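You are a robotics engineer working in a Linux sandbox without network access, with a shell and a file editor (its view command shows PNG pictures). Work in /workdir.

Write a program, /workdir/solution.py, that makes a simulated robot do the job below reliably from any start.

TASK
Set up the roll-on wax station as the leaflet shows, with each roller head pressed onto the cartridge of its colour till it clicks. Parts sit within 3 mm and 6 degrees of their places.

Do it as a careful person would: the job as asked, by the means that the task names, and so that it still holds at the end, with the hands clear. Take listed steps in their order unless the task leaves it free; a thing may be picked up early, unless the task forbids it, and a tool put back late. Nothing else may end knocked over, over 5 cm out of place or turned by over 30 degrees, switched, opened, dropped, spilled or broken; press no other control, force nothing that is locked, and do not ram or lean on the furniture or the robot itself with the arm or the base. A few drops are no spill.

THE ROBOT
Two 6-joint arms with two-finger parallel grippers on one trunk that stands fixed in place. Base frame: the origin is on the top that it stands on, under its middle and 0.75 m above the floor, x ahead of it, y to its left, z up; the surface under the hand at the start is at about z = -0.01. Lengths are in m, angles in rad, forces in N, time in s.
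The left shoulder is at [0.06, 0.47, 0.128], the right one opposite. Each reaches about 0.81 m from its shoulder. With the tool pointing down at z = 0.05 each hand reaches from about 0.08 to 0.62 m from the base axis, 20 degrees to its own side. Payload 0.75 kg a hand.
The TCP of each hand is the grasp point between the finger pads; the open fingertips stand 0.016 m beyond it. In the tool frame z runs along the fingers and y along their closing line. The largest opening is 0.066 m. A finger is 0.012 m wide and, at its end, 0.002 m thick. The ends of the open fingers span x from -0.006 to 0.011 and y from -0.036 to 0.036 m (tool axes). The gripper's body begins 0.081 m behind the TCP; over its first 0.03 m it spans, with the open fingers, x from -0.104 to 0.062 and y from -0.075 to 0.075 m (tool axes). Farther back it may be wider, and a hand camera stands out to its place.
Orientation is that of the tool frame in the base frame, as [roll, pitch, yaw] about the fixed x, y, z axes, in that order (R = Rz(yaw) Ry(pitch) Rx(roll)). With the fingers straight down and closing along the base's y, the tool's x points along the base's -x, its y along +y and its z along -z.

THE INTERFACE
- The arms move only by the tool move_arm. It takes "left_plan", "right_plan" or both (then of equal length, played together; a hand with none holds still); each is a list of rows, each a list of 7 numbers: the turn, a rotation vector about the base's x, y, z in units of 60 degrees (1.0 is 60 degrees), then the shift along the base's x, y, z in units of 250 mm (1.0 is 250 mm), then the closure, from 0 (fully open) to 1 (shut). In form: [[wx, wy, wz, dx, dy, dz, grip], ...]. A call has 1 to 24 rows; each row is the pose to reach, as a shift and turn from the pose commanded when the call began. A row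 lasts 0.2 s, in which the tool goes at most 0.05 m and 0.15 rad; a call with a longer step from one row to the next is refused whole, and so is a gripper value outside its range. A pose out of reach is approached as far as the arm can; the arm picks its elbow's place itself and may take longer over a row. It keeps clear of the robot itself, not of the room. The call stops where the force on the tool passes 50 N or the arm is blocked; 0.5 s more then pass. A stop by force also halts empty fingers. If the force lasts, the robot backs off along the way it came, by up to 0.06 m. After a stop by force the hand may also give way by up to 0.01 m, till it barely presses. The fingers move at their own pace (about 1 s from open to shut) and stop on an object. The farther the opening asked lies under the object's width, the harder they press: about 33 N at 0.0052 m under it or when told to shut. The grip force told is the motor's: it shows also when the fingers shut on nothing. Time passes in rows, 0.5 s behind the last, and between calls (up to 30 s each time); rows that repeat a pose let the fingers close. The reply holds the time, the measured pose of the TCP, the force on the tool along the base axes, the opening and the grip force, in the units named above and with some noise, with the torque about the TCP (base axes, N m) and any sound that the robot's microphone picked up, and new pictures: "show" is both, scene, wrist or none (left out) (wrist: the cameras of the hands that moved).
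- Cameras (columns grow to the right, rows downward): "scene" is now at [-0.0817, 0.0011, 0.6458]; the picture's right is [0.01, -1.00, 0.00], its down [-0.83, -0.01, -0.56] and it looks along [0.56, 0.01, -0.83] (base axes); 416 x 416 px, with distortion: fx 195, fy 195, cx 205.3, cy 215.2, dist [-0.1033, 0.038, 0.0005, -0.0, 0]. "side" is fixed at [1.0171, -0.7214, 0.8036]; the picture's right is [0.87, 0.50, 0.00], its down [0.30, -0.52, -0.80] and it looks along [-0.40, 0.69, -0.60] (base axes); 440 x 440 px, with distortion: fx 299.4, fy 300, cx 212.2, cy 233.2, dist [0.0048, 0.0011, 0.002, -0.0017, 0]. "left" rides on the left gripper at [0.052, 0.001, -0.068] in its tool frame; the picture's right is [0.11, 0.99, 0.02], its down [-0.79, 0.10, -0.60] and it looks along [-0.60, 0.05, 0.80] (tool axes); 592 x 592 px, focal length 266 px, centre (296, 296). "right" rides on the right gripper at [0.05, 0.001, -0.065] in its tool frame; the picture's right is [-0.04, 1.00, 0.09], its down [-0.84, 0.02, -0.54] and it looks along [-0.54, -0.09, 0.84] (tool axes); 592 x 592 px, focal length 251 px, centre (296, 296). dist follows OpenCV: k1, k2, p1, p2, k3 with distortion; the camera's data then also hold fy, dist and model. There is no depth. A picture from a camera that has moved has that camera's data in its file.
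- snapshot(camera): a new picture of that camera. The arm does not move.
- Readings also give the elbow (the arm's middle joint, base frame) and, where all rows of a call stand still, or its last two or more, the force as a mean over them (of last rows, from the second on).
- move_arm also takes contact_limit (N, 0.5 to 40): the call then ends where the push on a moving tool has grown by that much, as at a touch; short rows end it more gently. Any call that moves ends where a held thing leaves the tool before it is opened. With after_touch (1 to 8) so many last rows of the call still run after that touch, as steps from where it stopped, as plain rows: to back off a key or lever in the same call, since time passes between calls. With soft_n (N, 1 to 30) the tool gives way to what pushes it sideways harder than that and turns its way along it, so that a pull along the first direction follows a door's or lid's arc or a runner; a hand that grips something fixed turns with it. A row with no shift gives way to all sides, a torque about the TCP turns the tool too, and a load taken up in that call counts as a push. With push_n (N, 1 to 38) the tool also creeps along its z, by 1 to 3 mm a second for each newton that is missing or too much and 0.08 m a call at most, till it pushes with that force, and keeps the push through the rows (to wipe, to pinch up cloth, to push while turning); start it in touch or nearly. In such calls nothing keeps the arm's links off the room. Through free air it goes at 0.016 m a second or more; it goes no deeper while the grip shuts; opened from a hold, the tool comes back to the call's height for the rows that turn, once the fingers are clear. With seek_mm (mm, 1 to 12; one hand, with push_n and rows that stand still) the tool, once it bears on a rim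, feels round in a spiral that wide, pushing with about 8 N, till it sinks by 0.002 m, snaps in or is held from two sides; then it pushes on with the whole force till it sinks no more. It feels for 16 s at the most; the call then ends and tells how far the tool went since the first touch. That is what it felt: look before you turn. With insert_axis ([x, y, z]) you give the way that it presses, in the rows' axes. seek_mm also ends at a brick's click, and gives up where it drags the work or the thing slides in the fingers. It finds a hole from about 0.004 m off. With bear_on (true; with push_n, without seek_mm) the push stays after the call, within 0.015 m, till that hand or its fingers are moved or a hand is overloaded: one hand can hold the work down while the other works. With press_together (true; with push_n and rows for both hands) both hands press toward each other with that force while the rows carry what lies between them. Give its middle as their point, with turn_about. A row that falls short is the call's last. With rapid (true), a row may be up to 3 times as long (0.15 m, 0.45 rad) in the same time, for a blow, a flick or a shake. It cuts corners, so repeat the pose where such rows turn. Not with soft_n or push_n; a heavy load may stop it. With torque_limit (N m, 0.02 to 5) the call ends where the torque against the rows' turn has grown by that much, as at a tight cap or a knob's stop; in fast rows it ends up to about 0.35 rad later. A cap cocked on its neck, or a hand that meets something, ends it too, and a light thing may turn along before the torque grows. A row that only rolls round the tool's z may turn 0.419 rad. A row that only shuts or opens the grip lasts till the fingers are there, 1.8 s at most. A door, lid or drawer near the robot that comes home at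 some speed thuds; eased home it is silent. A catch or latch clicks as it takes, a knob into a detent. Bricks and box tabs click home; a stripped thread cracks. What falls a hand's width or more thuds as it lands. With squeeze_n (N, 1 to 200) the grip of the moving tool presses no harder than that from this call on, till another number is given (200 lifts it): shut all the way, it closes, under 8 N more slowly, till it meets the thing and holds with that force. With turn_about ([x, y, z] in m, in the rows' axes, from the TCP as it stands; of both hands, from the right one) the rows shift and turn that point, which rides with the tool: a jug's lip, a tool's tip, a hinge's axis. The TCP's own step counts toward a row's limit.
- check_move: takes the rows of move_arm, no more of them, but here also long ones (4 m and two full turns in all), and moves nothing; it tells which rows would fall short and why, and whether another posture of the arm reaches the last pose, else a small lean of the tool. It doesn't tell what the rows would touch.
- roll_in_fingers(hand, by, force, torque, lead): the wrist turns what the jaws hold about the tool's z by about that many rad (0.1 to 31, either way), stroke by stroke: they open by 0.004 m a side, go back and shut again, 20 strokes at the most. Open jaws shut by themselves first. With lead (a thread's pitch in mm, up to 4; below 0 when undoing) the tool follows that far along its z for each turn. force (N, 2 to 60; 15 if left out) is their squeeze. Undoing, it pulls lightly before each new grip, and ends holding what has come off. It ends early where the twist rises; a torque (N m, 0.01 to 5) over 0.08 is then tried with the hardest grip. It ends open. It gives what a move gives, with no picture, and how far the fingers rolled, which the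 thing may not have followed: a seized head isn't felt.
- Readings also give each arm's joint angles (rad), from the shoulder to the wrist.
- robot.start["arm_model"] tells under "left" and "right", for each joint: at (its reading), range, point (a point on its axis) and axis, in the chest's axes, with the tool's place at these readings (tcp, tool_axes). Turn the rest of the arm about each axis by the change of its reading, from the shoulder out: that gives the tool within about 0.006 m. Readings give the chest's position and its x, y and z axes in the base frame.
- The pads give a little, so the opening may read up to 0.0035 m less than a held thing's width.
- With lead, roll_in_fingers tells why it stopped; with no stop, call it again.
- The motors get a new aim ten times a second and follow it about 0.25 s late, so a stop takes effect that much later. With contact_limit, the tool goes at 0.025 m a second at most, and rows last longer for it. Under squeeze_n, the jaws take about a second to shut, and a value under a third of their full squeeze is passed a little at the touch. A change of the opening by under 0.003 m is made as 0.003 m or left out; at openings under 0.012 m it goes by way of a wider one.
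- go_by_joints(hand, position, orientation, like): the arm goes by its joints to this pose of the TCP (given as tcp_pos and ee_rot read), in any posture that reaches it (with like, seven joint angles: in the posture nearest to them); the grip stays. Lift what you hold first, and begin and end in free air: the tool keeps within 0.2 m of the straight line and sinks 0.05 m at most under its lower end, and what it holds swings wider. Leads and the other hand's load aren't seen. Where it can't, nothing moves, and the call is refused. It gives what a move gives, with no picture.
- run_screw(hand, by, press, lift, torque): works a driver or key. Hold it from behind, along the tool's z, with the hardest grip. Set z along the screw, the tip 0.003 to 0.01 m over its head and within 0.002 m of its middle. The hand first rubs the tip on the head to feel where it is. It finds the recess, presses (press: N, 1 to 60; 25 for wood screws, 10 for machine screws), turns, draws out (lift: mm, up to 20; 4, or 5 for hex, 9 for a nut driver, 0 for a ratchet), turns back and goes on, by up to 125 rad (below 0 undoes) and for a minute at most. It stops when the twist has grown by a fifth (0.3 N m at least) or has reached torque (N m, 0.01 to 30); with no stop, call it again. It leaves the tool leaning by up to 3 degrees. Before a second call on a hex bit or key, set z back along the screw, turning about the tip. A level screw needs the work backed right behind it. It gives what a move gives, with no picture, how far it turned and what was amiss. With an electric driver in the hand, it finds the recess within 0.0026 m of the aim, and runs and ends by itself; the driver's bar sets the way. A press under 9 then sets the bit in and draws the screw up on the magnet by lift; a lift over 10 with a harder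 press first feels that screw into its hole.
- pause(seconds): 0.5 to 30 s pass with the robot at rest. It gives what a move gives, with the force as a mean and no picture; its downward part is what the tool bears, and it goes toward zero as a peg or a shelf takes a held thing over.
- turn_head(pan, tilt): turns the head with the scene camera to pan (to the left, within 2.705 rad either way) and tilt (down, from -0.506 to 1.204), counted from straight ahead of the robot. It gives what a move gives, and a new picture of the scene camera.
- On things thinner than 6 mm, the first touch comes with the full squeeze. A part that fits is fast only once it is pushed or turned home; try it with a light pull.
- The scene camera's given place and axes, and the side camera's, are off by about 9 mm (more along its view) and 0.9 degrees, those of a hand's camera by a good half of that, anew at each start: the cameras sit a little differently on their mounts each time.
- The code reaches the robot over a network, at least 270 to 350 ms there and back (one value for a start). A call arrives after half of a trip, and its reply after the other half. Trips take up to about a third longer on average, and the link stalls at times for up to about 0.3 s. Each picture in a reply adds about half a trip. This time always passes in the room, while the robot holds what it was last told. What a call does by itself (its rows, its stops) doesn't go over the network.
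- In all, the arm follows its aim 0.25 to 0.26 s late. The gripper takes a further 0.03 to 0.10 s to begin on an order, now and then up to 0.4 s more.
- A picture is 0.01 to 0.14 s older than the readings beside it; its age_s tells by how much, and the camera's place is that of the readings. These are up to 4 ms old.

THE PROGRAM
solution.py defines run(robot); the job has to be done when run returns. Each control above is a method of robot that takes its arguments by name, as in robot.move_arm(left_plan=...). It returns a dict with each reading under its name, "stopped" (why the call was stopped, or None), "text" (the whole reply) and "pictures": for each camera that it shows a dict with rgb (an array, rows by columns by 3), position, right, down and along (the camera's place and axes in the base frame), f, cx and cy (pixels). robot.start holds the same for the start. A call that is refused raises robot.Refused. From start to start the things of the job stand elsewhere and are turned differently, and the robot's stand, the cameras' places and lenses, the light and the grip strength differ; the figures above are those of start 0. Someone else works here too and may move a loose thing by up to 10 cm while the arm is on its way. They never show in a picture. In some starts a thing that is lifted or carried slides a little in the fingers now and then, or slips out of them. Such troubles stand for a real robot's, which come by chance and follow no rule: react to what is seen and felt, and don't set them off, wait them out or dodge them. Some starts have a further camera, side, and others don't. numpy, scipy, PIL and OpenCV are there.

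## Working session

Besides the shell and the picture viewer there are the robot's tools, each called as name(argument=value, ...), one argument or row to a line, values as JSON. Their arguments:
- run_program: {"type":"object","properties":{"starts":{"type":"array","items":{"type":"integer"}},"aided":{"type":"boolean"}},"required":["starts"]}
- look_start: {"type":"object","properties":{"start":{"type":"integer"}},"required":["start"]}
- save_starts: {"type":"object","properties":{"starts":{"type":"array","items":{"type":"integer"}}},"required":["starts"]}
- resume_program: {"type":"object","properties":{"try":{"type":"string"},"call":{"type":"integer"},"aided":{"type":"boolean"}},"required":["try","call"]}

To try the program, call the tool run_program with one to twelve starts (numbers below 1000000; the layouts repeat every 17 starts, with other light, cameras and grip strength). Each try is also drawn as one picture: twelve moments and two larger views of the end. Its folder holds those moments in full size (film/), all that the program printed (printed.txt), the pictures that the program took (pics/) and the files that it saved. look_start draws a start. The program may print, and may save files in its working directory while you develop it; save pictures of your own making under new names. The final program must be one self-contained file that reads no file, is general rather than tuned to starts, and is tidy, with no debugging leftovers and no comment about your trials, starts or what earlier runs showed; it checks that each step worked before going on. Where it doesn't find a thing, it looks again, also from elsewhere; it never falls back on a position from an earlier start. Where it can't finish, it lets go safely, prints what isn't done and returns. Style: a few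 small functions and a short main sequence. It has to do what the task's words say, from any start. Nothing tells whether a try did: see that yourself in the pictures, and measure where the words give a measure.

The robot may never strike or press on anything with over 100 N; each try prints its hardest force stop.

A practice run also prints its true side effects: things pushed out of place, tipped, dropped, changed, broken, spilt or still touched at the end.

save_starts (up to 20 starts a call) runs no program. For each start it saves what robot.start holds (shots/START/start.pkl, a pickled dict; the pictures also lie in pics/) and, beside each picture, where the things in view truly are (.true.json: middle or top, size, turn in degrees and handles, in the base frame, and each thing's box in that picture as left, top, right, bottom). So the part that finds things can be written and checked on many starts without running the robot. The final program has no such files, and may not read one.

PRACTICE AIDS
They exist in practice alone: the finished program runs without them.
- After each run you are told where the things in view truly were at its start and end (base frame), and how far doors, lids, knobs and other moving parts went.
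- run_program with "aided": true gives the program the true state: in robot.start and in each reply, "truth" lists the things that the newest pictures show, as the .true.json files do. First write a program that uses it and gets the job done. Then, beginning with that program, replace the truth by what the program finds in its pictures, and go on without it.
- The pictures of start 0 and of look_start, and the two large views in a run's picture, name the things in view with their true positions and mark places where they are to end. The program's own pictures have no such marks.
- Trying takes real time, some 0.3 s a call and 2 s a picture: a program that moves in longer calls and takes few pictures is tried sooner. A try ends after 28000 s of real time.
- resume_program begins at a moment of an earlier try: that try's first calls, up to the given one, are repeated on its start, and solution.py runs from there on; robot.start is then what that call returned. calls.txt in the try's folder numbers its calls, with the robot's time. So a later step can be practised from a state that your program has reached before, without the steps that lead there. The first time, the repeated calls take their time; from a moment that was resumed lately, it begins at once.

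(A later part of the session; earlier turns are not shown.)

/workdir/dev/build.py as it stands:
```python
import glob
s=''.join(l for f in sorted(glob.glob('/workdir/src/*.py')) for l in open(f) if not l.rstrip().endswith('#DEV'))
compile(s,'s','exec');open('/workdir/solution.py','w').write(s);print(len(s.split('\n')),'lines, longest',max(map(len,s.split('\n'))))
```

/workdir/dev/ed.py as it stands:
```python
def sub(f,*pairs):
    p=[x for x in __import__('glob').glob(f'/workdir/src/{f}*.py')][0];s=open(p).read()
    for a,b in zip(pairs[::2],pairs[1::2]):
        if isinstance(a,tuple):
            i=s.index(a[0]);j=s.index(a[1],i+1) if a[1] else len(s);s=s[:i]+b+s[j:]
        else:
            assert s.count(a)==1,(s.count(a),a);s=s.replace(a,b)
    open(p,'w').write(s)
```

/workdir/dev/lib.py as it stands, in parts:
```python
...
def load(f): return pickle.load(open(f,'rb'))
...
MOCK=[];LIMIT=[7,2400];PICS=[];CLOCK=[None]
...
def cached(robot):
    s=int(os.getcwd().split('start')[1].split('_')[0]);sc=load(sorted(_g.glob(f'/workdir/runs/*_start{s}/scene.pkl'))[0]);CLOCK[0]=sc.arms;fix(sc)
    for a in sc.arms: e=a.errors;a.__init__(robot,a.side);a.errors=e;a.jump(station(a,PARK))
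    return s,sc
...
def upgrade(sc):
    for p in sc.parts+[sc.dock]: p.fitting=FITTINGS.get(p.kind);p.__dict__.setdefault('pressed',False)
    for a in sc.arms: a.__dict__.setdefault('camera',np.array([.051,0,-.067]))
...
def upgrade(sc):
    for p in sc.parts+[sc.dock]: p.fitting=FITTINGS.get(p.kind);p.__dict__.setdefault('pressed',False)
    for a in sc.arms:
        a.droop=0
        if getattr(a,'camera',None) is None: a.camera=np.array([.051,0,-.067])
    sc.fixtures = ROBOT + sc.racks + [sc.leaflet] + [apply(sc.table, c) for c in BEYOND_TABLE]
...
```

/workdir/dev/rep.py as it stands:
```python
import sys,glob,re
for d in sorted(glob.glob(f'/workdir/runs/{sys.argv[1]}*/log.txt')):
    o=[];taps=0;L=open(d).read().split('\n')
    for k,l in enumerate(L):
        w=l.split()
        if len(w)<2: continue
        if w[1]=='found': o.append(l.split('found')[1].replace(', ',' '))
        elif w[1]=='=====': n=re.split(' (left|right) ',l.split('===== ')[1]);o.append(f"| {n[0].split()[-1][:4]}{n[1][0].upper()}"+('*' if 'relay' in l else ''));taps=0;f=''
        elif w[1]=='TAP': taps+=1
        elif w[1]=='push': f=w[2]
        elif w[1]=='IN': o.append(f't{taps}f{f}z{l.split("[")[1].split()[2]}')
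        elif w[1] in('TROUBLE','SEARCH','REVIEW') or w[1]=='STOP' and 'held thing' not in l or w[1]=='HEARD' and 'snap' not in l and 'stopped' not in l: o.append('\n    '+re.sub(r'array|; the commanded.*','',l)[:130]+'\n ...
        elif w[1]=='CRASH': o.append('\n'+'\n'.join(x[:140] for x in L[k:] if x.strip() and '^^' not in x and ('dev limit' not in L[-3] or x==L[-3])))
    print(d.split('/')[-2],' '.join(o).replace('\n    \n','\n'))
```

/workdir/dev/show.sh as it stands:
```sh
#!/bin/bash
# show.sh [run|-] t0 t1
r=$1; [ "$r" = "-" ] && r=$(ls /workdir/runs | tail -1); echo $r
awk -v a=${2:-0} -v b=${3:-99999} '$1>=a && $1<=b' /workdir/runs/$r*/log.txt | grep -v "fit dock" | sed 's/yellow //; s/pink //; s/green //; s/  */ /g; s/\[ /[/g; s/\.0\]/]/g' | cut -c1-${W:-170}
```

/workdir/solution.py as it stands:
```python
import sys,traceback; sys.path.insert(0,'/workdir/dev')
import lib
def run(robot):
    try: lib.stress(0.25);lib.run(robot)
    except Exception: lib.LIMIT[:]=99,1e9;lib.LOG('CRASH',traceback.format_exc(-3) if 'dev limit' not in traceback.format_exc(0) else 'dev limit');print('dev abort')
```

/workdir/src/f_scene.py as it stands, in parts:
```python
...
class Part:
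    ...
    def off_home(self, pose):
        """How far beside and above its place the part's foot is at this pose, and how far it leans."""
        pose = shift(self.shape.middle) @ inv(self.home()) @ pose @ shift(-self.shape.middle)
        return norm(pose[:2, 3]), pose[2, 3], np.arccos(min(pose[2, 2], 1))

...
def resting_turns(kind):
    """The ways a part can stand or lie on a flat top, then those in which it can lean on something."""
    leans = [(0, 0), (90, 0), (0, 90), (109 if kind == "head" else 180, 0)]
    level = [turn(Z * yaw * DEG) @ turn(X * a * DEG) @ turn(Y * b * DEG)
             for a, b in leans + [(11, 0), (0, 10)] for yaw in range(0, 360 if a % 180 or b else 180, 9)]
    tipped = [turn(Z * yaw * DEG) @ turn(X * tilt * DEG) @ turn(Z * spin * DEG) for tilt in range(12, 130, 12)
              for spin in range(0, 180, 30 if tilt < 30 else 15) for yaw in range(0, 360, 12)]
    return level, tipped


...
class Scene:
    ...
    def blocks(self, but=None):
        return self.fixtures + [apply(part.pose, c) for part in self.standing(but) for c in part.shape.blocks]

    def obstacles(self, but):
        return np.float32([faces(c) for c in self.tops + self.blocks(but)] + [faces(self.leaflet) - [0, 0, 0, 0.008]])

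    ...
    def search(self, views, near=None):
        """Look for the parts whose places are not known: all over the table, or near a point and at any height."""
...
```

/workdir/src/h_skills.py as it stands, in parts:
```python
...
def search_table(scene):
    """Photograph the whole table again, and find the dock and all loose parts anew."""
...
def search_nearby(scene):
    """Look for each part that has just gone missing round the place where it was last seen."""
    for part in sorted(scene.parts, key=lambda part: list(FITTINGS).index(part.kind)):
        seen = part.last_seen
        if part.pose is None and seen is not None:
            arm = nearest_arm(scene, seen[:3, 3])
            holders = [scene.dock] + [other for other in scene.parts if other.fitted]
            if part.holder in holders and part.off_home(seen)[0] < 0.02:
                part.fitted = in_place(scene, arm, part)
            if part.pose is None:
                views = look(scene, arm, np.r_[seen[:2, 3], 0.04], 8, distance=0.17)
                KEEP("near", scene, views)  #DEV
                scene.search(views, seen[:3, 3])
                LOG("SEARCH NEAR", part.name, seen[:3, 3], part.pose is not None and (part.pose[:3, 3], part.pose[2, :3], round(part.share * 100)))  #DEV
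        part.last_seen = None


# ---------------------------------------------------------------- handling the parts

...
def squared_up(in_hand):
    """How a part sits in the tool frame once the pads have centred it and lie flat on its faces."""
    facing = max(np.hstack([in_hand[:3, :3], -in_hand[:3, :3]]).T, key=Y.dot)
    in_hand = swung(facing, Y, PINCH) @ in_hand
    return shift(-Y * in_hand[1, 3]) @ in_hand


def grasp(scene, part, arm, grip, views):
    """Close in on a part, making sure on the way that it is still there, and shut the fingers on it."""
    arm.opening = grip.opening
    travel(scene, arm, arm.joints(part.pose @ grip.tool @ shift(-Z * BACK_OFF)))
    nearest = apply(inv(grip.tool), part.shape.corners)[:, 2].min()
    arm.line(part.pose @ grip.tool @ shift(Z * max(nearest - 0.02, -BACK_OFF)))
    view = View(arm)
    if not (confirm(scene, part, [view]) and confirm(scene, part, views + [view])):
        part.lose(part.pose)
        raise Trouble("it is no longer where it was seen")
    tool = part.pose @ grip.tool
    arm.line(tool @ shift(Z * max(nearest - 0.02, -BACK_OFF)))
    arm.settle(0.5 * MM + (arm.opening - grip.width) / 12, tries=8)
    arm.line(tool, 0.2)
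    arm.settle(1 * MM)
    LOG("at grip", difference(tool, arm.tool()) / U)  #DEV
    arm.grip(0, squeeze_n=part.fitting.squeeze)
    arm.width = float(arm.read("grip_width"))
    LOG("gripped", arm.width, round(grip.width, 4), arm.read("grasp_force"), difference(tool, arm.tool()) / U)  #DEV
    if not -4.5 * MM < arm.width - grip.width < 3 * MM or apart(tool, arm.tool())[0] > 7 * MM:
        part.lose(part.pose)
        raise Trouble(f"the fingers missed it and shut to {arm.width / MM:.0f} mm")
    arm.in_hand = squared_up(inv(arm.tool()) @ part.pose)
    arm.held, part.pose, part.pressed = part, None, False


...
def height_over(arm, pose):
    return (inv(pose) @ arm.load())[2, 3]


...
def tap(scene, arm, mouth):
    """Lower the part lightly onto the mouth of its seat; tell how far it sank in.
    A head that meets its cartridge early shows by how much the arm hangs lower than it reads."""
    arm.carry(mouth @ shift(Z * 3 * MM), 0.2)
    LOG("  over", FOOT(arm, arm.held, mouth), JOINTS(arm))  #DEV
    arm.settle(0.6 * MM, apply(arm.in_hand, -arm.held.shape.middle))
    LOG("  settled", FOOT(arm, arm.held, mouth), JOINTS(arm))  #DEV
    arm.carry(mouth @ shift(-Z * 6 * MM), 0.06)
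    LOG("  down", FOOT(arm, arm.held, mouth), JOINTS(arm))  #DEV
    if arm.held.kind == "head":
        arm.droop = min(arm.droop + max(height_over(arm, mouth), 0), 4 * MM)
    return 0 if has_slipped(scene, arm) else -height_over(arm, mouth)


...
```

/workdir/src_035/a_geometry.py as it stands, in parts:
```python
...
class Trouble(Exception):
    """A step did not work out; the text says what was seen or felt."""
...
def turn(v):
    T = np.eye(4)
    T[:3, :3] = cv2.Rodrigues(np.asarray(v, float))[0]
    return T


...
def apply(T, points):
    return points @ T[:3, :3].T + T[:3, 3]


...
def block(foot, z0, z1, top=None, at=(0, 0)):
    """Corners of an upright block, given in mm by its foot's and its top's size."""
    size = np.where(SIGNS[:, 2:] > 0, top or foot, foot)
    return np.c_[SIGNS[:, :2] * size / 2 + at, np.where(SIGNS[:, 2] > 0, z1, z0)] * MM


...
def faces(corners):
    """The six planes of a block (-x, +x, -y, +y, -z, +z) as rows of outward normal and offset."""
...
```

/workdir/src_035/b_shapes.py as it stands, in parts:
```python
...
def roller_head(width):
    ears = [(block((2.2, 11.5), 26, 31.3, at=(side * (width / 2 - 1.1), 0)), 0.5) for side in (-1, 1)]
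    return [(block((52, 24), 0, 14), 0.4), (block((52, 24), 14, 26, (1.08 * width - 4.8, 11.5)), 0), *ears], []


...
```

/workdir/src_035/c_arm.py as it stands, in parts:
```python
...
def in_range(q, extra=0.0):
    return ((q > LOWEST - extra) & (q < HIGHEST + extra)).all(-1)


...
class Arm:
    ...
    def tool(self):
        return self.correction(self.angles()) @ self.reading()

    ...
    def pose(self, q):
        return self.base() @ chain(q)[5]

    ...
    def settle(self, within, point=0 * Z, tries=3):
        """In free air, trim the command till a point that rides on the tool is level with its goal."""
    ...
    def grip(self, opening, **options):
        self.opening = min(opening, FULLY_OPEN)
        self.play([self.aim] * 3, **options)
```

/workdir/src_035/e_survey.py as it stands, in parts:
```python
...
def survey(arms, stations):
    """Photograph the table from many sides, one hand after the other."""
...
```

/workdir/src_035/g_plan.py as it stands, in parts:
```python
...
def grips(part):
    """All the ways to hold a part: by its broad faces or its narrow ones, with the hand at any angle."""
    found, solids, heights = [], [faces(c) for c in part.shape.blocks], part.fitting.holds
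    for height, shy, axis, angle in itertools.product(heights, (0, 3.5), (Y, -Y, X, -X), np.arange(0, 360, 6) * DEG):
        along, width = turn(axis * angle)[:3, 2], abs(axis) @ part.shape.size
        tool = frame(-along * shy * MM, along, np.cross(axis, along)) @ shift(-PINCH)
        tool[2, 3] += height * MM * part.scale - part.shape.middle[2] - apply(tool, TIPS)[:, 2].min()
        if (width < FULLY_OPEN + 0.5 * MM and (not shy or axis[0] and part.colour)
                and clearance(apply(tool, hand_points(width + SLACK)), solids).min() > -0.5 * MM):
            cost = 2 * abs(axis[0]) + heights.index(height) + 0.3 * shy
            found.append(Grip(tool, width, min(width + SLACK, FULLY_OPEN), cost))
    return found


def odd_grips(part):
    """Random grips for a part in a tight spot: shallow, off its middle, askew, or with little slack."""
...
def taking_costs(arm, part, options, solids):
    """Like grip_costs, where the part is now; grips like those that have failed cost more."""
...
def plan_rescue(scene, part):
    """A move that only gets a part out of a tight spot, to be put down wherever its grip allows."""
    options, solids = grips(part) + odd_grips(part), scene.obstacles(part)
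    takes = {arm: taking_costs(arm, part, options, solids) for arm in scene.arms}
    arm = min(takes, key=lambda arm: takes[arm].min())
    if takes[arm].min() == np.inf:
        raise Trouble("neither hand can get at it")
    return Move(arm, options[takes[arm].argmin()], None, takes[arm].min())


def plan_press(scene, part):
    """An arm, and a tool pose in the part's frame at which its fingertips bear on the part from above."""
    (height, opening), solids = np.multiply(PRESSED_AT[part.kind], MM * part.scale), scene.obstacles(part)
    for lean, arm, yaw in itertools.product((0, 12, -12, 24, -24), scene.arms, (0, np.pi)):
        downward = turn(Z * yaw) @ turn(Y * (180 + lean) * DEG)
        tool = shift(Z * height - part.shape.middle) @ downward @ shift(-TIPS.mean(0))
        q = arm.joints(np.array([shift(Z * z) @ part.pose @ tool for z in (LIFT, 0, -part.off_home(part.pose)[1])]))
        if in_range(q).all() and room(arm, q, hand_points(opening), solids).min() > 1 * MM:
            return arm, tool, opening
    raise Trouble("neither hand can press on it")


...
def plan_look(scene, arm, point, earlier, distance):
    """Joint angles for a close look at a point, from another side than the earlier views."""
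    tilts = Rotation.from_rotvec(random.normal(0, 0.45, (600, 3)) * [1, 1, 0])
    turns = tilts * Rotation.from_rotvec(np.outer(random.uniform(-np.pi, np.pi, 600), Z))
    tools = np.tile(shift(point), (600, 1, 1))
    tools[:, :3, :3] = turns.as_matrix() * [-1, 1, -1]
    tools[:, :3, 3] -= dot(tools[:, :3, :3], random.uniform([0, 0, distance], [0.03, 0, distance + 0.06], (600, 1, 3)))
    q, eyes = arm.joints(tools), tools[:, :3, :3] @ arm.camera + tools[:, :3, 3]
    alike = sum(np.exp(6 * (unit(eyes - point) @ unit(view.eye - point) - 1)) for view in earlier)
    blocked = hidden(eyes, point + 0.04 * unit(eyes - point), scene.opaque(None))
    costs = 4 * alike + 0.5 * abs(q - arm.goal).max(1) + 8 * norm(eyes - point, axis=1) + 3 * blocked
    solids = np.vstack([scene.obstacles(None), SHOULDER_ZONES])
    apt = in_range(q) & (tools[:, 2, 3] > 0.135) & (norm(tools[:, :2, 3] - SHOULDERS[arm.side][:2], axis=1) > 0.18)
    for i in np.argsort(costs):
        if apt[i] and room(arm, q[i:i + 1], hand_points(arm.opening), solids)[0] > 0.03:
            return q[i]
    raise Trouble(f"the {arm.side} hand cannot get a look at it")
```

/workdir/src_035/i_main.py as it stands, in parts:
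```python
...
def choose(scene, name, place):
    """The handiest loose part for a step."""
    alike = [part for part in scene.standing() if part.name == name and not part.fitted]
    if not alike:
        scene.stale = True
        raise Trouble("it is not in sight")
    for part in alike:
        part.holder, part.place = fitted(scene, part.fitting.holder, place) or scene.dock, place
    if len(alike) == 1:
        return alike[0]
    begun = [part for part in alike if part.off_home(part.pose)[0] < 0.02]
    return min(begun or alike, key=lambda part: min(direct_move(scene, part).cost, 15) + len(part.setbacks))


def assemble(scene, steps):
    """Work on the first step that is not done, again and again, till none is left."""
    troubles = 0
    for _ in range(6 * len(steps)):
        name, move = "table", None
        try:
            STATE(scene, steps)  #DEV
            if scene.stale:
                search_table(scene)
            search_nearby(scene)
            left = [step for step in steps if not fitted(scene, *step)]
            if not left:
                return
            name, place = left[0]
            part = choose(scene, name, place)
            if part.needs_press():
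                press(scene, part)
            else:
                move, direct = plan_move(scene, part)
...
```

View /workdir/v/m.png

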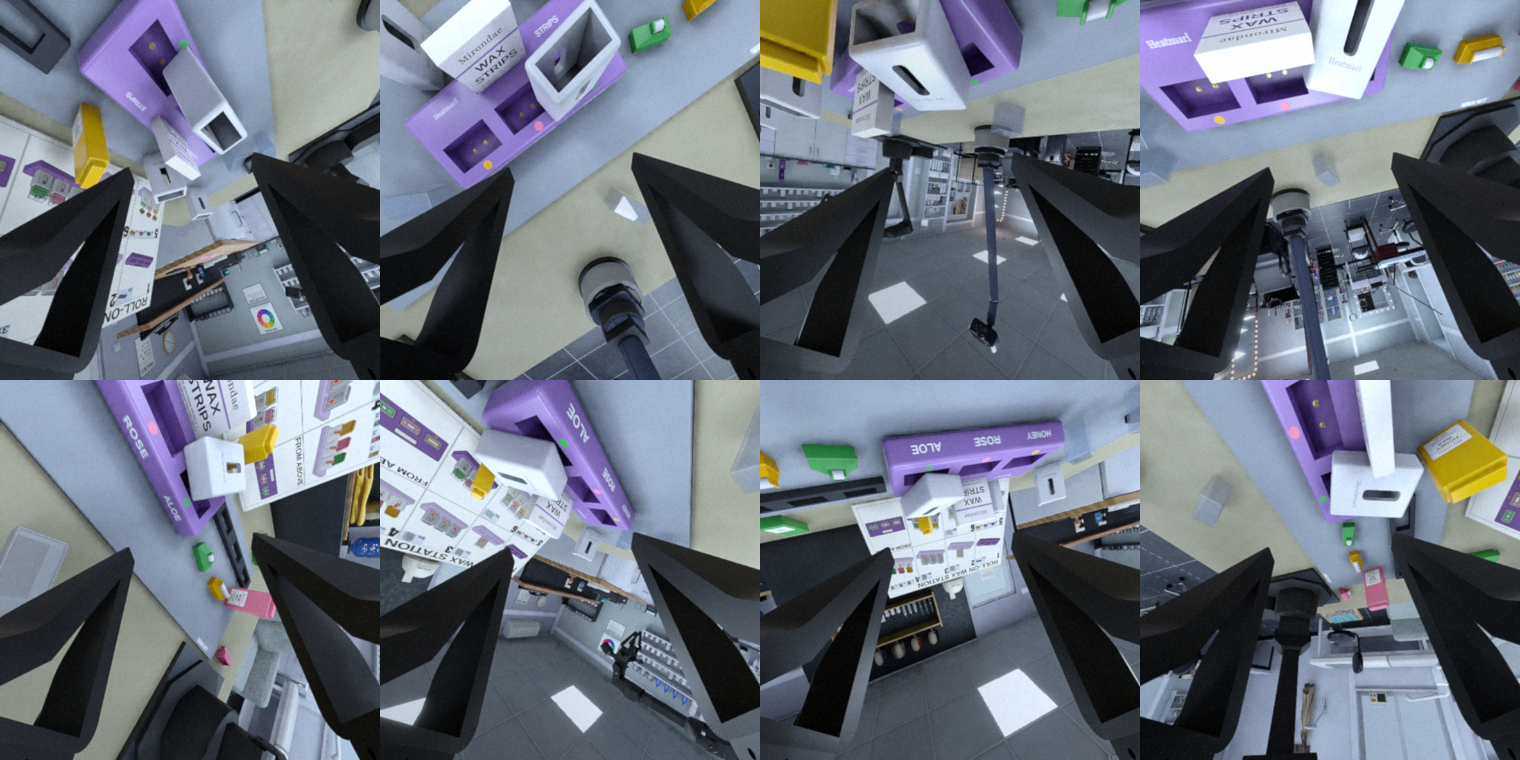

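```bash
cd /workdir/dev && python3 - <<'E'
from ed import sub
sub('b_','''    return [(block((52, 24), 0, 14), 0.4), (block((52, 24), 14, 26, (1.08 * width - 4.8, 11.5)), 0), *ears], []''',
'''    taper = block((52, 24), 14, 26, (1.08 * width - 4.8, 11.5))
    return [(block((52, 24), 0, 14), 0.4), (taper, 0), *ears], [rim((46.6, 18.6), 0)]''')
sub('f_','leans = [(0, 0), (90, 0), (0, 90), (109 if kind == "head" else 180, 0)]','leans = [(0, 0), (90, 0), (0, 90), (180, 0)] + [(109, 0)] * (kind == "head")')
sub('g_',
'''        tool[2, 3] += height * MM * part.scale - part.shape.middle[2] - apply(tool, TIPS)[:, 2].min()
''','''        tips, spared = apply(tool, TIPS)[:, 2], height * MM * part.scale
        tool[2, 3] += top - spared - tips.max() if along[2] > 0.6 else foot + spared - tips.min()
''',
'''    found, solids, heights = [], [faces(c) for c in part.shape.blocks], part.fitting.holds
''','''    found, solids, heights = [], [faces(c) for c in part.shape.blocks], part.fitting.holds
    foot, top = part.shape.blocks[0][:, 2].min(), part.shape.blocks[0][:, 2].max()
''',
('    options, solids = grips(part) + odd_grips(part), scene.obstacles(part)','def plan_press'),
'''    for _ in range(6):
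        options = grips(part) + odd_grips(part)
        takes = {arm: taking_costs(arm, part, options, scene.obstacles(part)) for arm in scene.arms}
        arm = min(takes, key=lambda arm: takes[arm].min())
        if takes[arm].min() < np.inf:
            return Move(arm, options[takes[arm].argmin()], None, takes[arm].min())
    raise Trouble("neither hand can get at it")


''',
'''    apt = in_range(q) & (tools[:, 2, 3] > 0.135) & (norm(tools[:, :2, 3] - SHOULDERS[arm.side][:2], axis=1) > 0.18)
''','''    apt = in_range(q) & (tools[:, 2, 3] > distance + 0.025)
    apt &= norm(tools[:, :2, 3] - SHOULDERS[arm.side][:2], axis=1) > 0.18
''')
sub('h_','''    arm.in_hand = squared_up(inv(arm.tool()) @ part.pose)
''','''    arm.in_hand = inv(arm.tool()) @ part.pose
    if arm.width < grip.width + 1 * MM:
        arm.in_hand = squared_up(arm.in_hand)
''',
'''    arm.settle(0.6 * MM, apply(arm.in_hand, -arm.held.shape.middle))
''','''    if arm.held.kind == "cover" and height_over(arm, mouth) > 0.011:
        arm.in_hand = arm.in_hand @ turn(Y * np.pi)
        raise Trouble("it rests on the roller, so it is upside down")
    arm.settle(0.6 * MM, apply(arm.in_hand, -arm.held.shape.middle))
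''',
'''                scene.search(views, seen[:3, 3])
''','''                scene.search(views, seen[:3, 3])
                scene.stale |= part.pose is None
''')
sub('i_','''    begun = [part for part in alike if part.off_home(part.pose)[0] < 0.02]
    return min(begun or alike,''','''    on_dock = [part for part in alike
               if all(abs(inv(scene.dock.pose) @ part.pose)[:2, 3] < scene.dock.shape.size[:2] / 2 + 0.01)]
    return min(on_dock or alike,''',
'''            if scene.stale:
                search_table(scene)
            search_nearby(scene)
''','''            find_missing(scene)
''',
'"""The handiest loose part for a step."""','"""The handiest loose part for a step; one that lies on the dock comes first."""')
sub('h_','''# ---------------------------------------------------------------- handling the parts''','''def find_missing(scene):
    if not scene.stale:
        search_nearby(scene)
    if scene.stale:
        search_table(scene)
        search_nearby(scene)


# ---------------------------------------------------------------- handling the parts''')
E
cat det.py; ls ../shots | tr '\n' ' '; grep -n "holds\|how far down" ../src/*.py
```

```text
from lib import *
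import crops
NAME={'honey':'yellow','rose':'pink','aloe':'green','wide':'yellow','medium':'pink','narrow':'green'}
def tname(t):
    w=t['name'].split();return (NAME[w[0]]+' ' if w[0] in NAME else '')+w[-1]
def compare(sc,tr,verbose=True):
    d=[t for t in tr if tname(t)=='dock'][0];G=shift(d['centre'])@inv(shift(sc.dock.pose[:3,3]));o=[]
    for p in sc.parts:
        if p.pose is None: o.append(f'{p.name} MISSING');continue
        T=G@p.pose;c=[t for t in tr if tname(t)==p.name]
        if not c: continue
        t=min(c,key=lambda t:norm(t['centre']-T[:3,3]));e=norm(t['centre']-T[:3,3])/MM;tl=np.arccos(T[2,2].clip(-1,1))/DEG-t['tilt']
        o.append(f'{p.kind[:2]}{getattr(p,"share",0)*100:.0f}/{getattr(p,"tries",0)}'+(f' [{p.name} {e:.0f}mm tilt {tl+t["tilt"]:.0f} vs {t["tilt"]}]' if e>6 or abs(tl)>3 else ''))
    return ' '.join(o)
if __name__=='__main__':
  for run in sys.argv[1:]:
    s=int(run.split('start')[1]);arms,views,M,_=load(f'/workdir/runs/{run}/survey.pkl');t=time.time();sc=Scene(arms,views,M);t1=time.time();tr=crops.truth(s);ims=[]
    sc.search(views);cv2.imwrite(f'/workdir/v/vol{s}.png',cv2.resize(sc.volume[::-1,::-1,4:].max((2,3)),None,fx=3,fy=3))
    print(s,f'{t1-t:.0f}s {time.time()-t1:.0f}s scale {sc.dock.scale:.3f}',compare(sc,tr),flush=True)
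    sc.volume=None
0 1 10 1000 1001 1002 1003 1004 1005 1006 1007 1008 1009 1010 1011 1012 1013 1014 1015 1016 1017 1018 1019 1020 1021 1022 1023 1024 1025 1026 1027 1028 1029 1030 1031 1032 1033 1034 1035 1036 1037 1038 1039 11 12 13 14 15 16 17 18 19 2 3 4 47 48 49 5 50 51 59 6 7 8 9 ../src/b_shapes.py:73:# how far down on it the fingertips may reach. In N: the hardest squeeze and the hardest push.
../src/b_shapes.py:74:Fitting = namedtuple("Fitting", "holder rest depth hover holds squeeze push")
../src/c_arm.py:58:    """One arm, moved by its true joint angles. `errors` holds what the calibration found:
../src/g_plan.py:32:    found, solids, heights = [], [faces(c) for c in part.shape.blocks], part.fitting.holds
../src/g_plan.py:183:    """Points of the hand and of what it holds, in the tool frame."""
../src/h_skills.py:63:    """What is fitted goes along with what holds it."""
../src/h_skills.py:391:    """After trouble: get the hand clear and empty, with what it still holds put down in a free spot."""
```

```bash
cd /workdir/dev && cat > t.py <<'E'
from lib import *
import glob
MOCK.append(1)
for f in ['038_start71/near_1574.pkl','038_start71/near_1975.pkl','038_start71/near_1402.pkl','037_start67/near_1029.pkl','037_start67/near_1167.pkl']:
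    sc,views=load('/workdir/runs/'+f);upgrade(sc);p=[p for p in sc.parts if p.pose is None][0];t=time.time()
    sc.search(views,p.last_seen[:3,3]);print(f,p.name,p.pose is not None and (p.pose[:3,3],p.pose[2,:3],p.share),round(time.time()-t),flush=True)
for d in sorted(glob.glob('/workdir/runs/03[67]_*')):
    arms,views,M,_=load(d+'/survey.pkl');sc=load(d+'/scene.pkl');upgrade(sc);H=[p for p in sc.parts if p.kind=='head'];old=[(p.pose,getattr(p,'share',0)) for p in H]
    for p in H: p.pose=None;p.share=0
    t=time.time();sc.search(views)
    print(d[-2:],[(round(s*100),round(p.share*100),None if T is None or p.pose is None else (round(norm((T-p.pose)[:3,3])/MM),round(T[2,2],1),round(p.pose[2,2],1))) for p,(T,s) in zip(H,old)].__repr__().replace('np.float64',''),round(time.time()-t),flush=True)
E
OMP_NUM_THREADS=1 timeout 570 python3 t.py
```

```text
038_start71/near_1574.pkl yellow head (array([0.28, 0.14, 0.02]), array([ 0.01,  0.02, -1.  ]), np.float64(0.7559355629827452)) 6
038_start71/near_1975.pkl yellow head (array([0.16, 0.08, 0.01]), array([ 0.01,  0.01, -1.  ]), np.float64(0.7511869284593791)) 6
038_start71/near_1402.pkl yellow head (array([0.46, 0.12, 0.02]), array([ 0.01,  0.95, -0.32]), np.float64(0.6954008614965951)) 4
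037_start67/near_1029.pkl pink head (array([ 0.32, -0.31,  0.02]), array([0.01, 1.  , 0.02]), np.float64(0.6707991405665857)) 6
037_start67/near_1167.pkl pink head (array([ 0.36, -0.36,  0.02]), array([-0.,  0.,  1.]), np.float64(0.7436455295723872)) 5
57 [(75, 76, (0, (-0.3), (-0.3))), (70, 70, (0, (1.0), (1.0))), (69, 69, (0, (1.0), (1.0)))] 29
58 [(71, 71, (0, (1.0), (1.0))), (72, 72, (0, (1.0), (1.0))), (74, 74, (0, (1.0), (1.0)))] 29
60 [(72, 74, (0, (-0.3), (-0.3))), (72, 73, (0, (1.0), (1.0))), (74, 74, (0, (1.0), (1.0)))] 28
61 [(70, 70, (0, (1.0), (1.0))), (73, 73, (0, (1.0), (1.0))), (74, 74, (0, (1.0), (1.0)))] 29
62 [(71, 71, (0, (1.0), (1.0))), (69, 70, (0, (-0.3), (-0.3))), (75, 75, (0, (1.0), (1.0)))] 29
63 [(61, 61, (0, (1.0), (1.0))), (0, 59, None), (66, 65, (0, (1.0), (1.0)))] 27
64 [(68, 72, (0, (-0.3), (-0.3))), (64, 72, (0, (1.0), (1.0))), (75, 75, (0, (1.0), (1.0)))] 30
65 [(72, 72, (0, (1.0), (1.0))), (76, 76, (0, (1.0), (1.0))), (71, 71, (0, (1.0), (1.0)))] 29
66 [(67, 67, (0, (1.0), (1.0))), (68, 71, (1, (-0.2), (-0.3))), (70, 70, (0, (1.0), (1.0)))] 28
67 [(65, 65, (0, (1.0), (1.0))), (67, 72, (1, (-0.3), (-0.3))), (70, 70, (0, (1.0), (1.0)))] 27
68 [(65, 67, (0, (-0.3), (-0.3))), (71, 71, (0, (1.0), (1.0))), (72, 72, (0, (1.0), (1.0)))] 28
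69 [(67, 67, (0, (1.0), (1.0))), (70, 70, (0, (1.0), (1.0))), (70, 70, (0, (1.0), (1.0)))] 27
```

```bash
cd /workdir && cat dev/mkres.py; ls runs/038_start71/st | sort -n | tr '\n' ' '; echo; ls runs/038_start72/st | sort -n | tr '\n' ' '; echo; ls runs/038_start73/st | sort -n | head -5| tr '\n' ' '; grep " 148[78]\.\| 133[0-9]\." runs/038_start71/calls.txt | head -12; grep " 21[5][0-9]\." runs/038_start72/calls.txt; grep " 27[0-9]\." runs/038_start73/calls.txt
```

```text
import sys
run,dt=sys.argv[1:3]
open('/workdir/solution.py','w').write(f'''import sys,traceback; sys.path.insert(0,'/workdir/dev')
import lib
def run(robot):
    sc,steps=lib.resumed(robot,'{run}');lib.LIMIT[1]=robot.start['time']+{dt};lib.dump(0,'resumed.pkl')
    {sys.argv[3] if len(sys.argv)>3 else 'pass'}
    try: lib.assemble(sc,steps);[lib.park(sc,a) for a in sc.arms]
    except Exception: lib.LIMIT[:]=99,1e9;lib.LOG('CRASH',traceback.format_exc(-3) if 'dev limit' not in traceback.format_exc(0) else 'dev limit');print('dev abort')
''')
123.9.pkl 224.7.pkl 309.8.pkl 391.2.pkl 434.8.pkl 526.0.pkl 713.4.pkl 835.4.pkl 1001.0.pkl 1099.1.pkl 1201.5.pkl 1291.9.pkl 1338.4.pkl 1415.3.pkl 1423.6.pkl 1431.9.pkl 1487.6.pkl 1518.0.pkl 1610.3.pkl 1916.9.pkl 1920.8.pkl 
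123.8.pkl 244.6.pkl 322.4.pkl 389.2.pkl 454.7.pkl 545.2.pkl 624.4.pkl 719.5.pkl 793.5.pkl 889.9.pkl 919.6.pkl 1019.4.pkl 1140.3.pkl 1217.4.pkl 1381.3.pkl 1487.3.pkl 1591.5.pkl 1720.4.pkl 1763.7.pkl 1883.5.pkl 1920.6.pkl 2034.0.pkl 2107.9.pkl 2157.8.pkl 2479.5.pkl 2743.7.pkl 3010.0.pkl 3058.0.pkl 3346.6.pkl 
121.0.pkl 228.7.pkl 279.1.pkl 419.7.pkl 629.5.pkl 572 1330.8 s go_by_joints
573 1332.4 s move_arm
574 1333.7 s move_arm
575 1335.5 s move_arm
576 1337.1 s move_arm
577 1338.4 s move_arm
634 1487.6 s move_arm
1369 2150.3 s go_by_joints
1370 2152.0 s move_arm
1371 2153.7 s move_arm
1372 2154.9 s move_arm
1373 2156.6 s move_arm
1374 2157.8 s move_arm
116 270.8 s move_arm
117 271.8 s go_by_joints
118 273.4 s move_arm
119 275.0 s move_arm
120 276.3 s move_arm
121 277.9 s move_arm
122 279.1 s move_arm
```

```bash
cd /workdir && python3 dev/mkres.py 038 520
```

```text
(no output)
```

resume_program(
  try="038_start71",
  call=634,
)

```text
start 71: the program ran to its end; ended at 2011 s after 217 calls; force stops 0; side effects: none; picture: runs/039_start71/film.png
truly, at the start (base frame, m): wax strip carton middle [0.351, 0.395, 0.053], turned 83.0 degrees; roll-on warmer middle [0.46, -0.321, 0.053], turned -44.0 degrees; honey wax cartridge middle [0.532, 0.441, 0.058], turned 73.0 degrees; roller cover middle [0.382, 0.284, 0.031], turned -20.0 degrees; roll-on warmer middle [0.544, 0.309, 0.053], turned 34.0 degrees; rose wax cartridge middle [0.415, -0.148, 0.058], turned 83.0 degrees; roller cover middle [0.294, 0.297, 0.031], turned -97.0 degrees; roll-on warmer middle [0.497, 0.128, 0.053], turned 26.0 degrees; aloe wax cartridge middle [0.332, -0.313, 0.058], turned 73.0 degrees; roller cover middle [0.255, -0.009, 0.031], turned 12.0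 degrees; wide roller head middle [0.286, -0.217, 0.02], turned -97.0 degrees; medium roller head middle [0.276, -0.301, 0.02], turned -97.0 degrees; narrow roller head middle [0.321, -0.127, 0.02], turned -96.0 degrees; wax warmer dock middle [0.368, 0.048, 0.024], turned -97.0 degrees; wax kit board middle [0.368, 0.048, 0.007], turned -97.0 degrees; wax station leaflet middle [0.63, -0.053, 0.128], turned -96.0 degrees
truly, at the end (base frame, m): wax strip carton middle [0.403, 0.043, 0.069], turned 83.0 degrees; roll-on warmer middle [0.341, -0.036, 0.069], turned 83.0 degrees; honey wax cartridge middle [0.363, 0.133, 0.09], turned -97.0 degrees; roller cover middle [0.426, 0.384, 0.019], turned -28.0 degrees; roll-on warmer middle [0.352, 0.049, 0.069], turned -97.0 degrees; rose wax cartridge middle [0.352, 0.049, 0.09], turned 83.0 degrees; roller cover middle [0.294, 0.297, 0.031], turned -97.0 degrees; roll-on warmer middle [0.363, 0.134, 0.069], turned 83.0 degrees; aloe wax cartridge middle [0.341, -0.037, 0.09], turned 83.0 degrees; roller cover middle [0.255, -0.009, 0.031], turned 12.0 degrees; wide roller head middle [0.363, 0.133, 0.154], turned -97.0 degrees; medium roller head middle [0.352, 0.049, 0.153], turned -97.0 degrees; narrow roller head middle [0.341, -0.037, 0.153], turned -97.0 degrees; wax warmer dock middle [0.368, 0.047, 0.024], turned -97.0 degrees; wax kit board middle [0.368, 0.048, 0.007], turned -97.0 degrees; wax station leaflet middle [0.63, -0.053, 0.128], turned -96.0 degrees
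dev abort
```

resume_program(
  try="038_start72",
  call=1374,
)

```text
start 72: the program ran to its end; ended at 2449 s after 126 calls; force stops 0; side effects: none; picture: runs/040_start72/film.png
truly, at the start (base frame, m): wax strip carton middle [0.226, 0.309, 0.053], turned 96.0 degrees; roll-on warmer middle [0.366, 0.364, 0.053], turned 173.0 degrees; honey wax cartridge middle [0.361, -0.366, 0.058], turned 135.0 degrees; roller cover middle [0.276, 0.211, 0.031], turned 96.0 degrees; roll-on warmer middle [0.405, 0.292, 0.053], turned 174.0 degrees; rose wax cartridge middle [0.435, -0.059, 0.058], turned -26.0 degrees; roller cover middle [0.138, 0.353, 0.031], turned -9.0 degrees; roll-on warmer middle [0.412, 0.032, 0.053], turned 100.0 degrees; aloe wax cartridge middle [0.485, -0.282, 0.058], turned 131.0 degrees; roller cover middle [0.135, -0.108, 0.012], turned 122.0 degrees; wide roller head middle [0.319, -0.284, 0.02], turned 103.0 degrees; medium roller head middle [0.295, -0.22, 0.02], turned -85.0 degrees; narrow roller head middle [0.313, -0.378, 0.02], turned -81.0 degrees; wax warmer dock middle [0.32, -0.018, 0.024], turned -84.0 degrees; wax station leaflet middle [0.582, 0.011, 0.129], turned -83.0 degrees; wax kit board middle [0.32, -0.018, 0.007], turned -84.0 degrees
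truly, at the end (base frame, m): wax strip carton middle [0.355, -0.014, 0.068], turned 96.0 degrees; roll-on warmer middle [0.305, -0.02, 0.068], turned 96.0 degrees; honey wax cartridge middle [0.296, 0.064, 0.089], turned -84.0 degrees; roller cover middle [0.296, 0.064, 0.144], turned -83.0 degrees; roll-on warmer middle [0.296, 0.064, 0.068], turned 96.0 degrees; rose wax cartridge middle [0.304, -0.02, 0.089], turned 96.0 degrees; roller cover middle [0.304, -0.021, 0.144], turned 96.0 degrees; roll-on warmer middle [0.314, -0.103, 0.068], turned 96.0 degrees; aloe wax cartridge middle [0.314, -0.103, 0.089], turned -84.0 degrees; roller cover middle [0.315, -0.103, 0.144], turned -84.0 degrees; wide roller head middle [0.296, 0.064, 0.15], turned 96.0 degrees; medium roller head middle [0.304, -0.02, 0.15], turned 96.0 degrees; narrow roller head middle [0.314, -0.103, 0.15], turned -84.0 degrees
The cover: it rests on the roller, so it is upside down.
```

resume_program(
  try="038_start73",
  call=122,
)

```text
start 73: the program ran to its end; ended at 801 s after 236 calls; force stops 0; side effects: wax honey is still touched; picture: runs/041_start73/film.png
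truly, at the start (base frame, m): wax strip carton middle [0.29, 0.247, 0.046], turned -92.0 degrees; roll-on warmer middle [0.328, 0.356, 0.038], turned -144.0 degrees; honey wax cartridge middle [0.446, -0.168, 0.05], turned -165.0 degrees; roller cover middle [0.316, 0.105, 0.025], turned -122.0 degrees; roll-on warmer middle [0.479, 0.191, 0.046], turned -63.0 degrees; rose wax cartridge middle [0.313, -0.425, 0.05], turned -168.0 degrees; roller cover middle [0.243, 0.148, 0.025], turned -92.0 degrees; roll-on warmer middle [0.441, -0.019, 0.046], turned 144.0 degrees; aloe wax cartridge middle [0.535, -0.468, 0.002], turned -91.0 degrees; roller cover middle [0.12, -0.115, 0.017], turned 25.0 degrees; wide roller head middle [0.287, -0.354, 0.014], turned 89.0 degrees; medium roller head middle [0.207, -0.52, 0.001], turned 86.0 degrees; narrow roller head middle [0.294, -0.272, 0.014], turned 73.0 degrees; wax warmer dock middle [0.334, -0.085, 0.017], turned -92.0 degrees; wax kit board middle [0.334, -0.085, 0.001], turned -92.0 degrees; wax station leaflet middle [0.605, -0.108, 0.123], turned -92.0 degrees
truly, at the end (base frame, m): wax strip carton middle [0.369, -0.086, 0.061], turned 88.0 degrees; roll-on warmer middle [0.316, -0.166, 0.061], turned 88.0 degrees; honey wax cartridge middle [0.321, -0.002, 0.112], turned -92.0 degrees; roller cover middle [0.316, 0.105, 0.025], turned -122.0 degrees; roll-on warmer middle [0.319, -0.083, 0.061], turned -92.0 degrees; rose wax cartridge middle [0.313, -0.425, 0.05], turned -168.0 degrees; roller cover middle [0.243, 0.148, 0.025], turned -92.0 degrees; roll-on warmer middle [0.322, -0.002, 0.061], turned 88.0 degrees; aloe wax cartridge middle [0.535, -0.468, 0.002], turned -91.0 degrees; roller cover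 middle [0.12, -0.115, 0.017], turned 25.0 degrees; wide roller head middle [0.287, -0.354, 0.014], turned 89.0 degrees; medium roller head middle [0.207, -0.52, 0.001], turned 86.0 degrees; narrow roller head middle [0.294, -0.272, 0.014], turned 73.0 degrees; wax warmer dock middle [0.334, -0.084, 0.017], turned -92.0 degrees; wax kit board middle [0.334, -0.085, 0.001], turned -92.0 degrees; wax station leaflet middle [0.605, -0.108, 0.123], turned -92.0 degrees
dev abort
```

```bash
cd /workdir; for r in $(ls runs | tail -3); do python3 dev/rep.py $r | cut -c1-200; done
```

```text
039_start71 | headL* 
    1516 REVIEW lost yellow head [0.2] [111.0] #0
    1561 SEARCH NEAR yellow head [0.27 0.13 0.02] (([0.28, 0.14, 0.02]), ([-0.01, 0.02, -1]), 77)
    | headL* | headL* | headL t3f19z0.88 | headR t3f27z1.2 | headR t3f27z1.2 | coveR 
2011 CRASH dev limit
040_start72 
    2211 SEARCH NEAR cover [0.41 0.2 0.09] (([0.37, 0.16, 0.03]), ([-0, -0.01, 1]), 72)
    | coveL 
    2241 TROUBLE cover it rests on the roller, so it is upside down
    | coveL* | coveL t4f5z0.28
041_start73 
    337 SEARCH NEAR warmer [0.3 -0.14 0.12] False
    337 SEARCH TABLE
    | warmR t2f10z0.6 | warmL t2f7z0.8 | warmL t1f7z0.51 | cartR 
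800 CRASH dev limit
```

```bash
cd /workdir; ls runs | tail -4; head -c 400 solution.py; echo; diff -rq src src_035; W=160 dev/show.sh 041_start73 330 560 | grep -v " over \[\|settled\|down \[.*\] \[.*\] \[\|fit \|push" | head -20
```

```text
038_start74
039_start71
040_start72
041_start73
import sys,traceback; sys.path.insert(0,'/workdir/dev')
import lib
def run(robot):
    sc,steps=lib.resumed(robot,'038');lib.LIMIT[1]=robot.start['time']+520;lib.dump(0,'resumed.pkl')
    pass
    try: lib.assemble(sc,steps);[lib.park(sc,a) for a in sc.arms]
    except Exception: lib.LIMIT[:]=99,1e9;lib.LOG('CRASH',traceback.format_exc(-3) if 'dev limit' not in traceback.format_exc(0) else 'dev li
Files src/b_shapes.py and src_035/b_shapes.py differ
Files src/f_scene.py and src_035/f_scene.py differ
Files src/g_plan.py and src_035/g_plan.py differ
Files src/h_skills.py and src_035/h_skills.py differ
Files src/i_main.py and src_035/i_main.py differ
041_start73
337 SEARCH NEAR warmer [0.3 -0.14 0.12] False
337 SEARCH TABLE
486 ===== warmer right direct cost 0.9 width 0.036 tilt [5.9 5.9]
530 at grip [-0.28 0.54 1.1 0.32 0.02 -0.23]
532 gripped 0.0357 0.0362 24.1 [-0.86 0.7 0.01 0.33 -0.08 0.11]
534 hand warmer [0.06 -0.12 -0.43 0.09 -0.21 -0.07] 0.89 0.89 1 #13
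536 hand warmer [0.02 0.01 -0.02 0 -0.02 0.01] 0.92 0.92 1 #14
543 hand warmer [0.05 -0.01 -0.08 -0.1 0.13 -0.01] 0.91 0.91 1 #16
543 TAP warmer 0 [0 0] [1.0 -0.52 -1.5 -0.3 -0.26 -0.05] [-2.0 -1.7 12.4] droop 0.0 0.0357 23.8
545 hand warmer [0.02 -0.01 -0.06 -0.08 0.08 -0.01] 0.90 0.90 1 #17
550 hand warmer [0.01 -0 -0.01 -0.02 0.17 -0] 0.92 0.92 1 #19
550 TAP warmer 1 [-0 0] [0.75 0.12 -1.7 0.02 -0.22 0.11] [-1.2 -1.8 10.6] droop 0.0 0.0357 23.9
554 hand warmer [0.02 -0.04 -0.06 -0.1 0.07 0] 0.90 0.90 1 #20
```

```bash
cd /workdir && python3 dev/build.py && awk 'length>120{print FILENAME": "FNR}' solution.py; grep -n "LOG\|DEV\|dump(\|KEEP\|open(" solution.py; python3 -m pyflakes solution.py 2>&1 | head; cat src/a_geometry.py | head -60; cp -r src src_042
```

```text
1666 lines, longest 120
python3.13: No module named pyflakes
"""Set up the roll-on wax station: carton, warmers, cartridges, roller heads, covers.

The hands first photograph the table from many sides. These pictures calibrate both arms and
show where each part lies. Every part is then picked, turned upright or passed to the other
hand by way of the table if need be, measured in the fingers, fitted and checked by eye.
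Lengths are in metres unless marked as mm; poses are 4 x 4 matrices in the base frame.
"""
import contextlib
import functools
import itertools
from collections import namedtuple

import cv2
import numpy as np
from scipy.interpolate import BPoly
from scipy.ndimage import uniform_filter
from scipy.spatial.transform import Rotation

MM, DEG = 0.001, np.pi / 180
X, Y, Z = np.eye(3)
inv, norm = np.linalg.inv, np.linalg.norm
random = np.random.default_rng(0)


class Trouble(Exception):
    """A step did not work out; the text says what was seen or felt."""


FAILURES = (Trouble, ValueError, cv2.error)        # the last two: pictures that show too little to work with


# ---------------------------------------------------------------- geometry

def unit(v):
    return v / (norm(v, axis=-1, keepdims=True) + 1e-12)


def dot(a, b):
    return np.einsum("...i,...i", a, b)


def shift(v):
    T = np.eye(4)
    T[:3, 3] = v
    return T


def turn(v):
    T = np.eye(4)
    T[:3, :3] = cv2.Rodrigues(np.asarray(v, float))[0]
    return T


def frame(origin, z, x):
    """The pose at origin with this z axis and its x axis as near to x as can be."""
    T = shift(origin)
    y = unit(np.cross(z, x))
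    T[:3, :3] = np.c_[np.cross(y, unit(z)), y, unit(z)]
    return T
```

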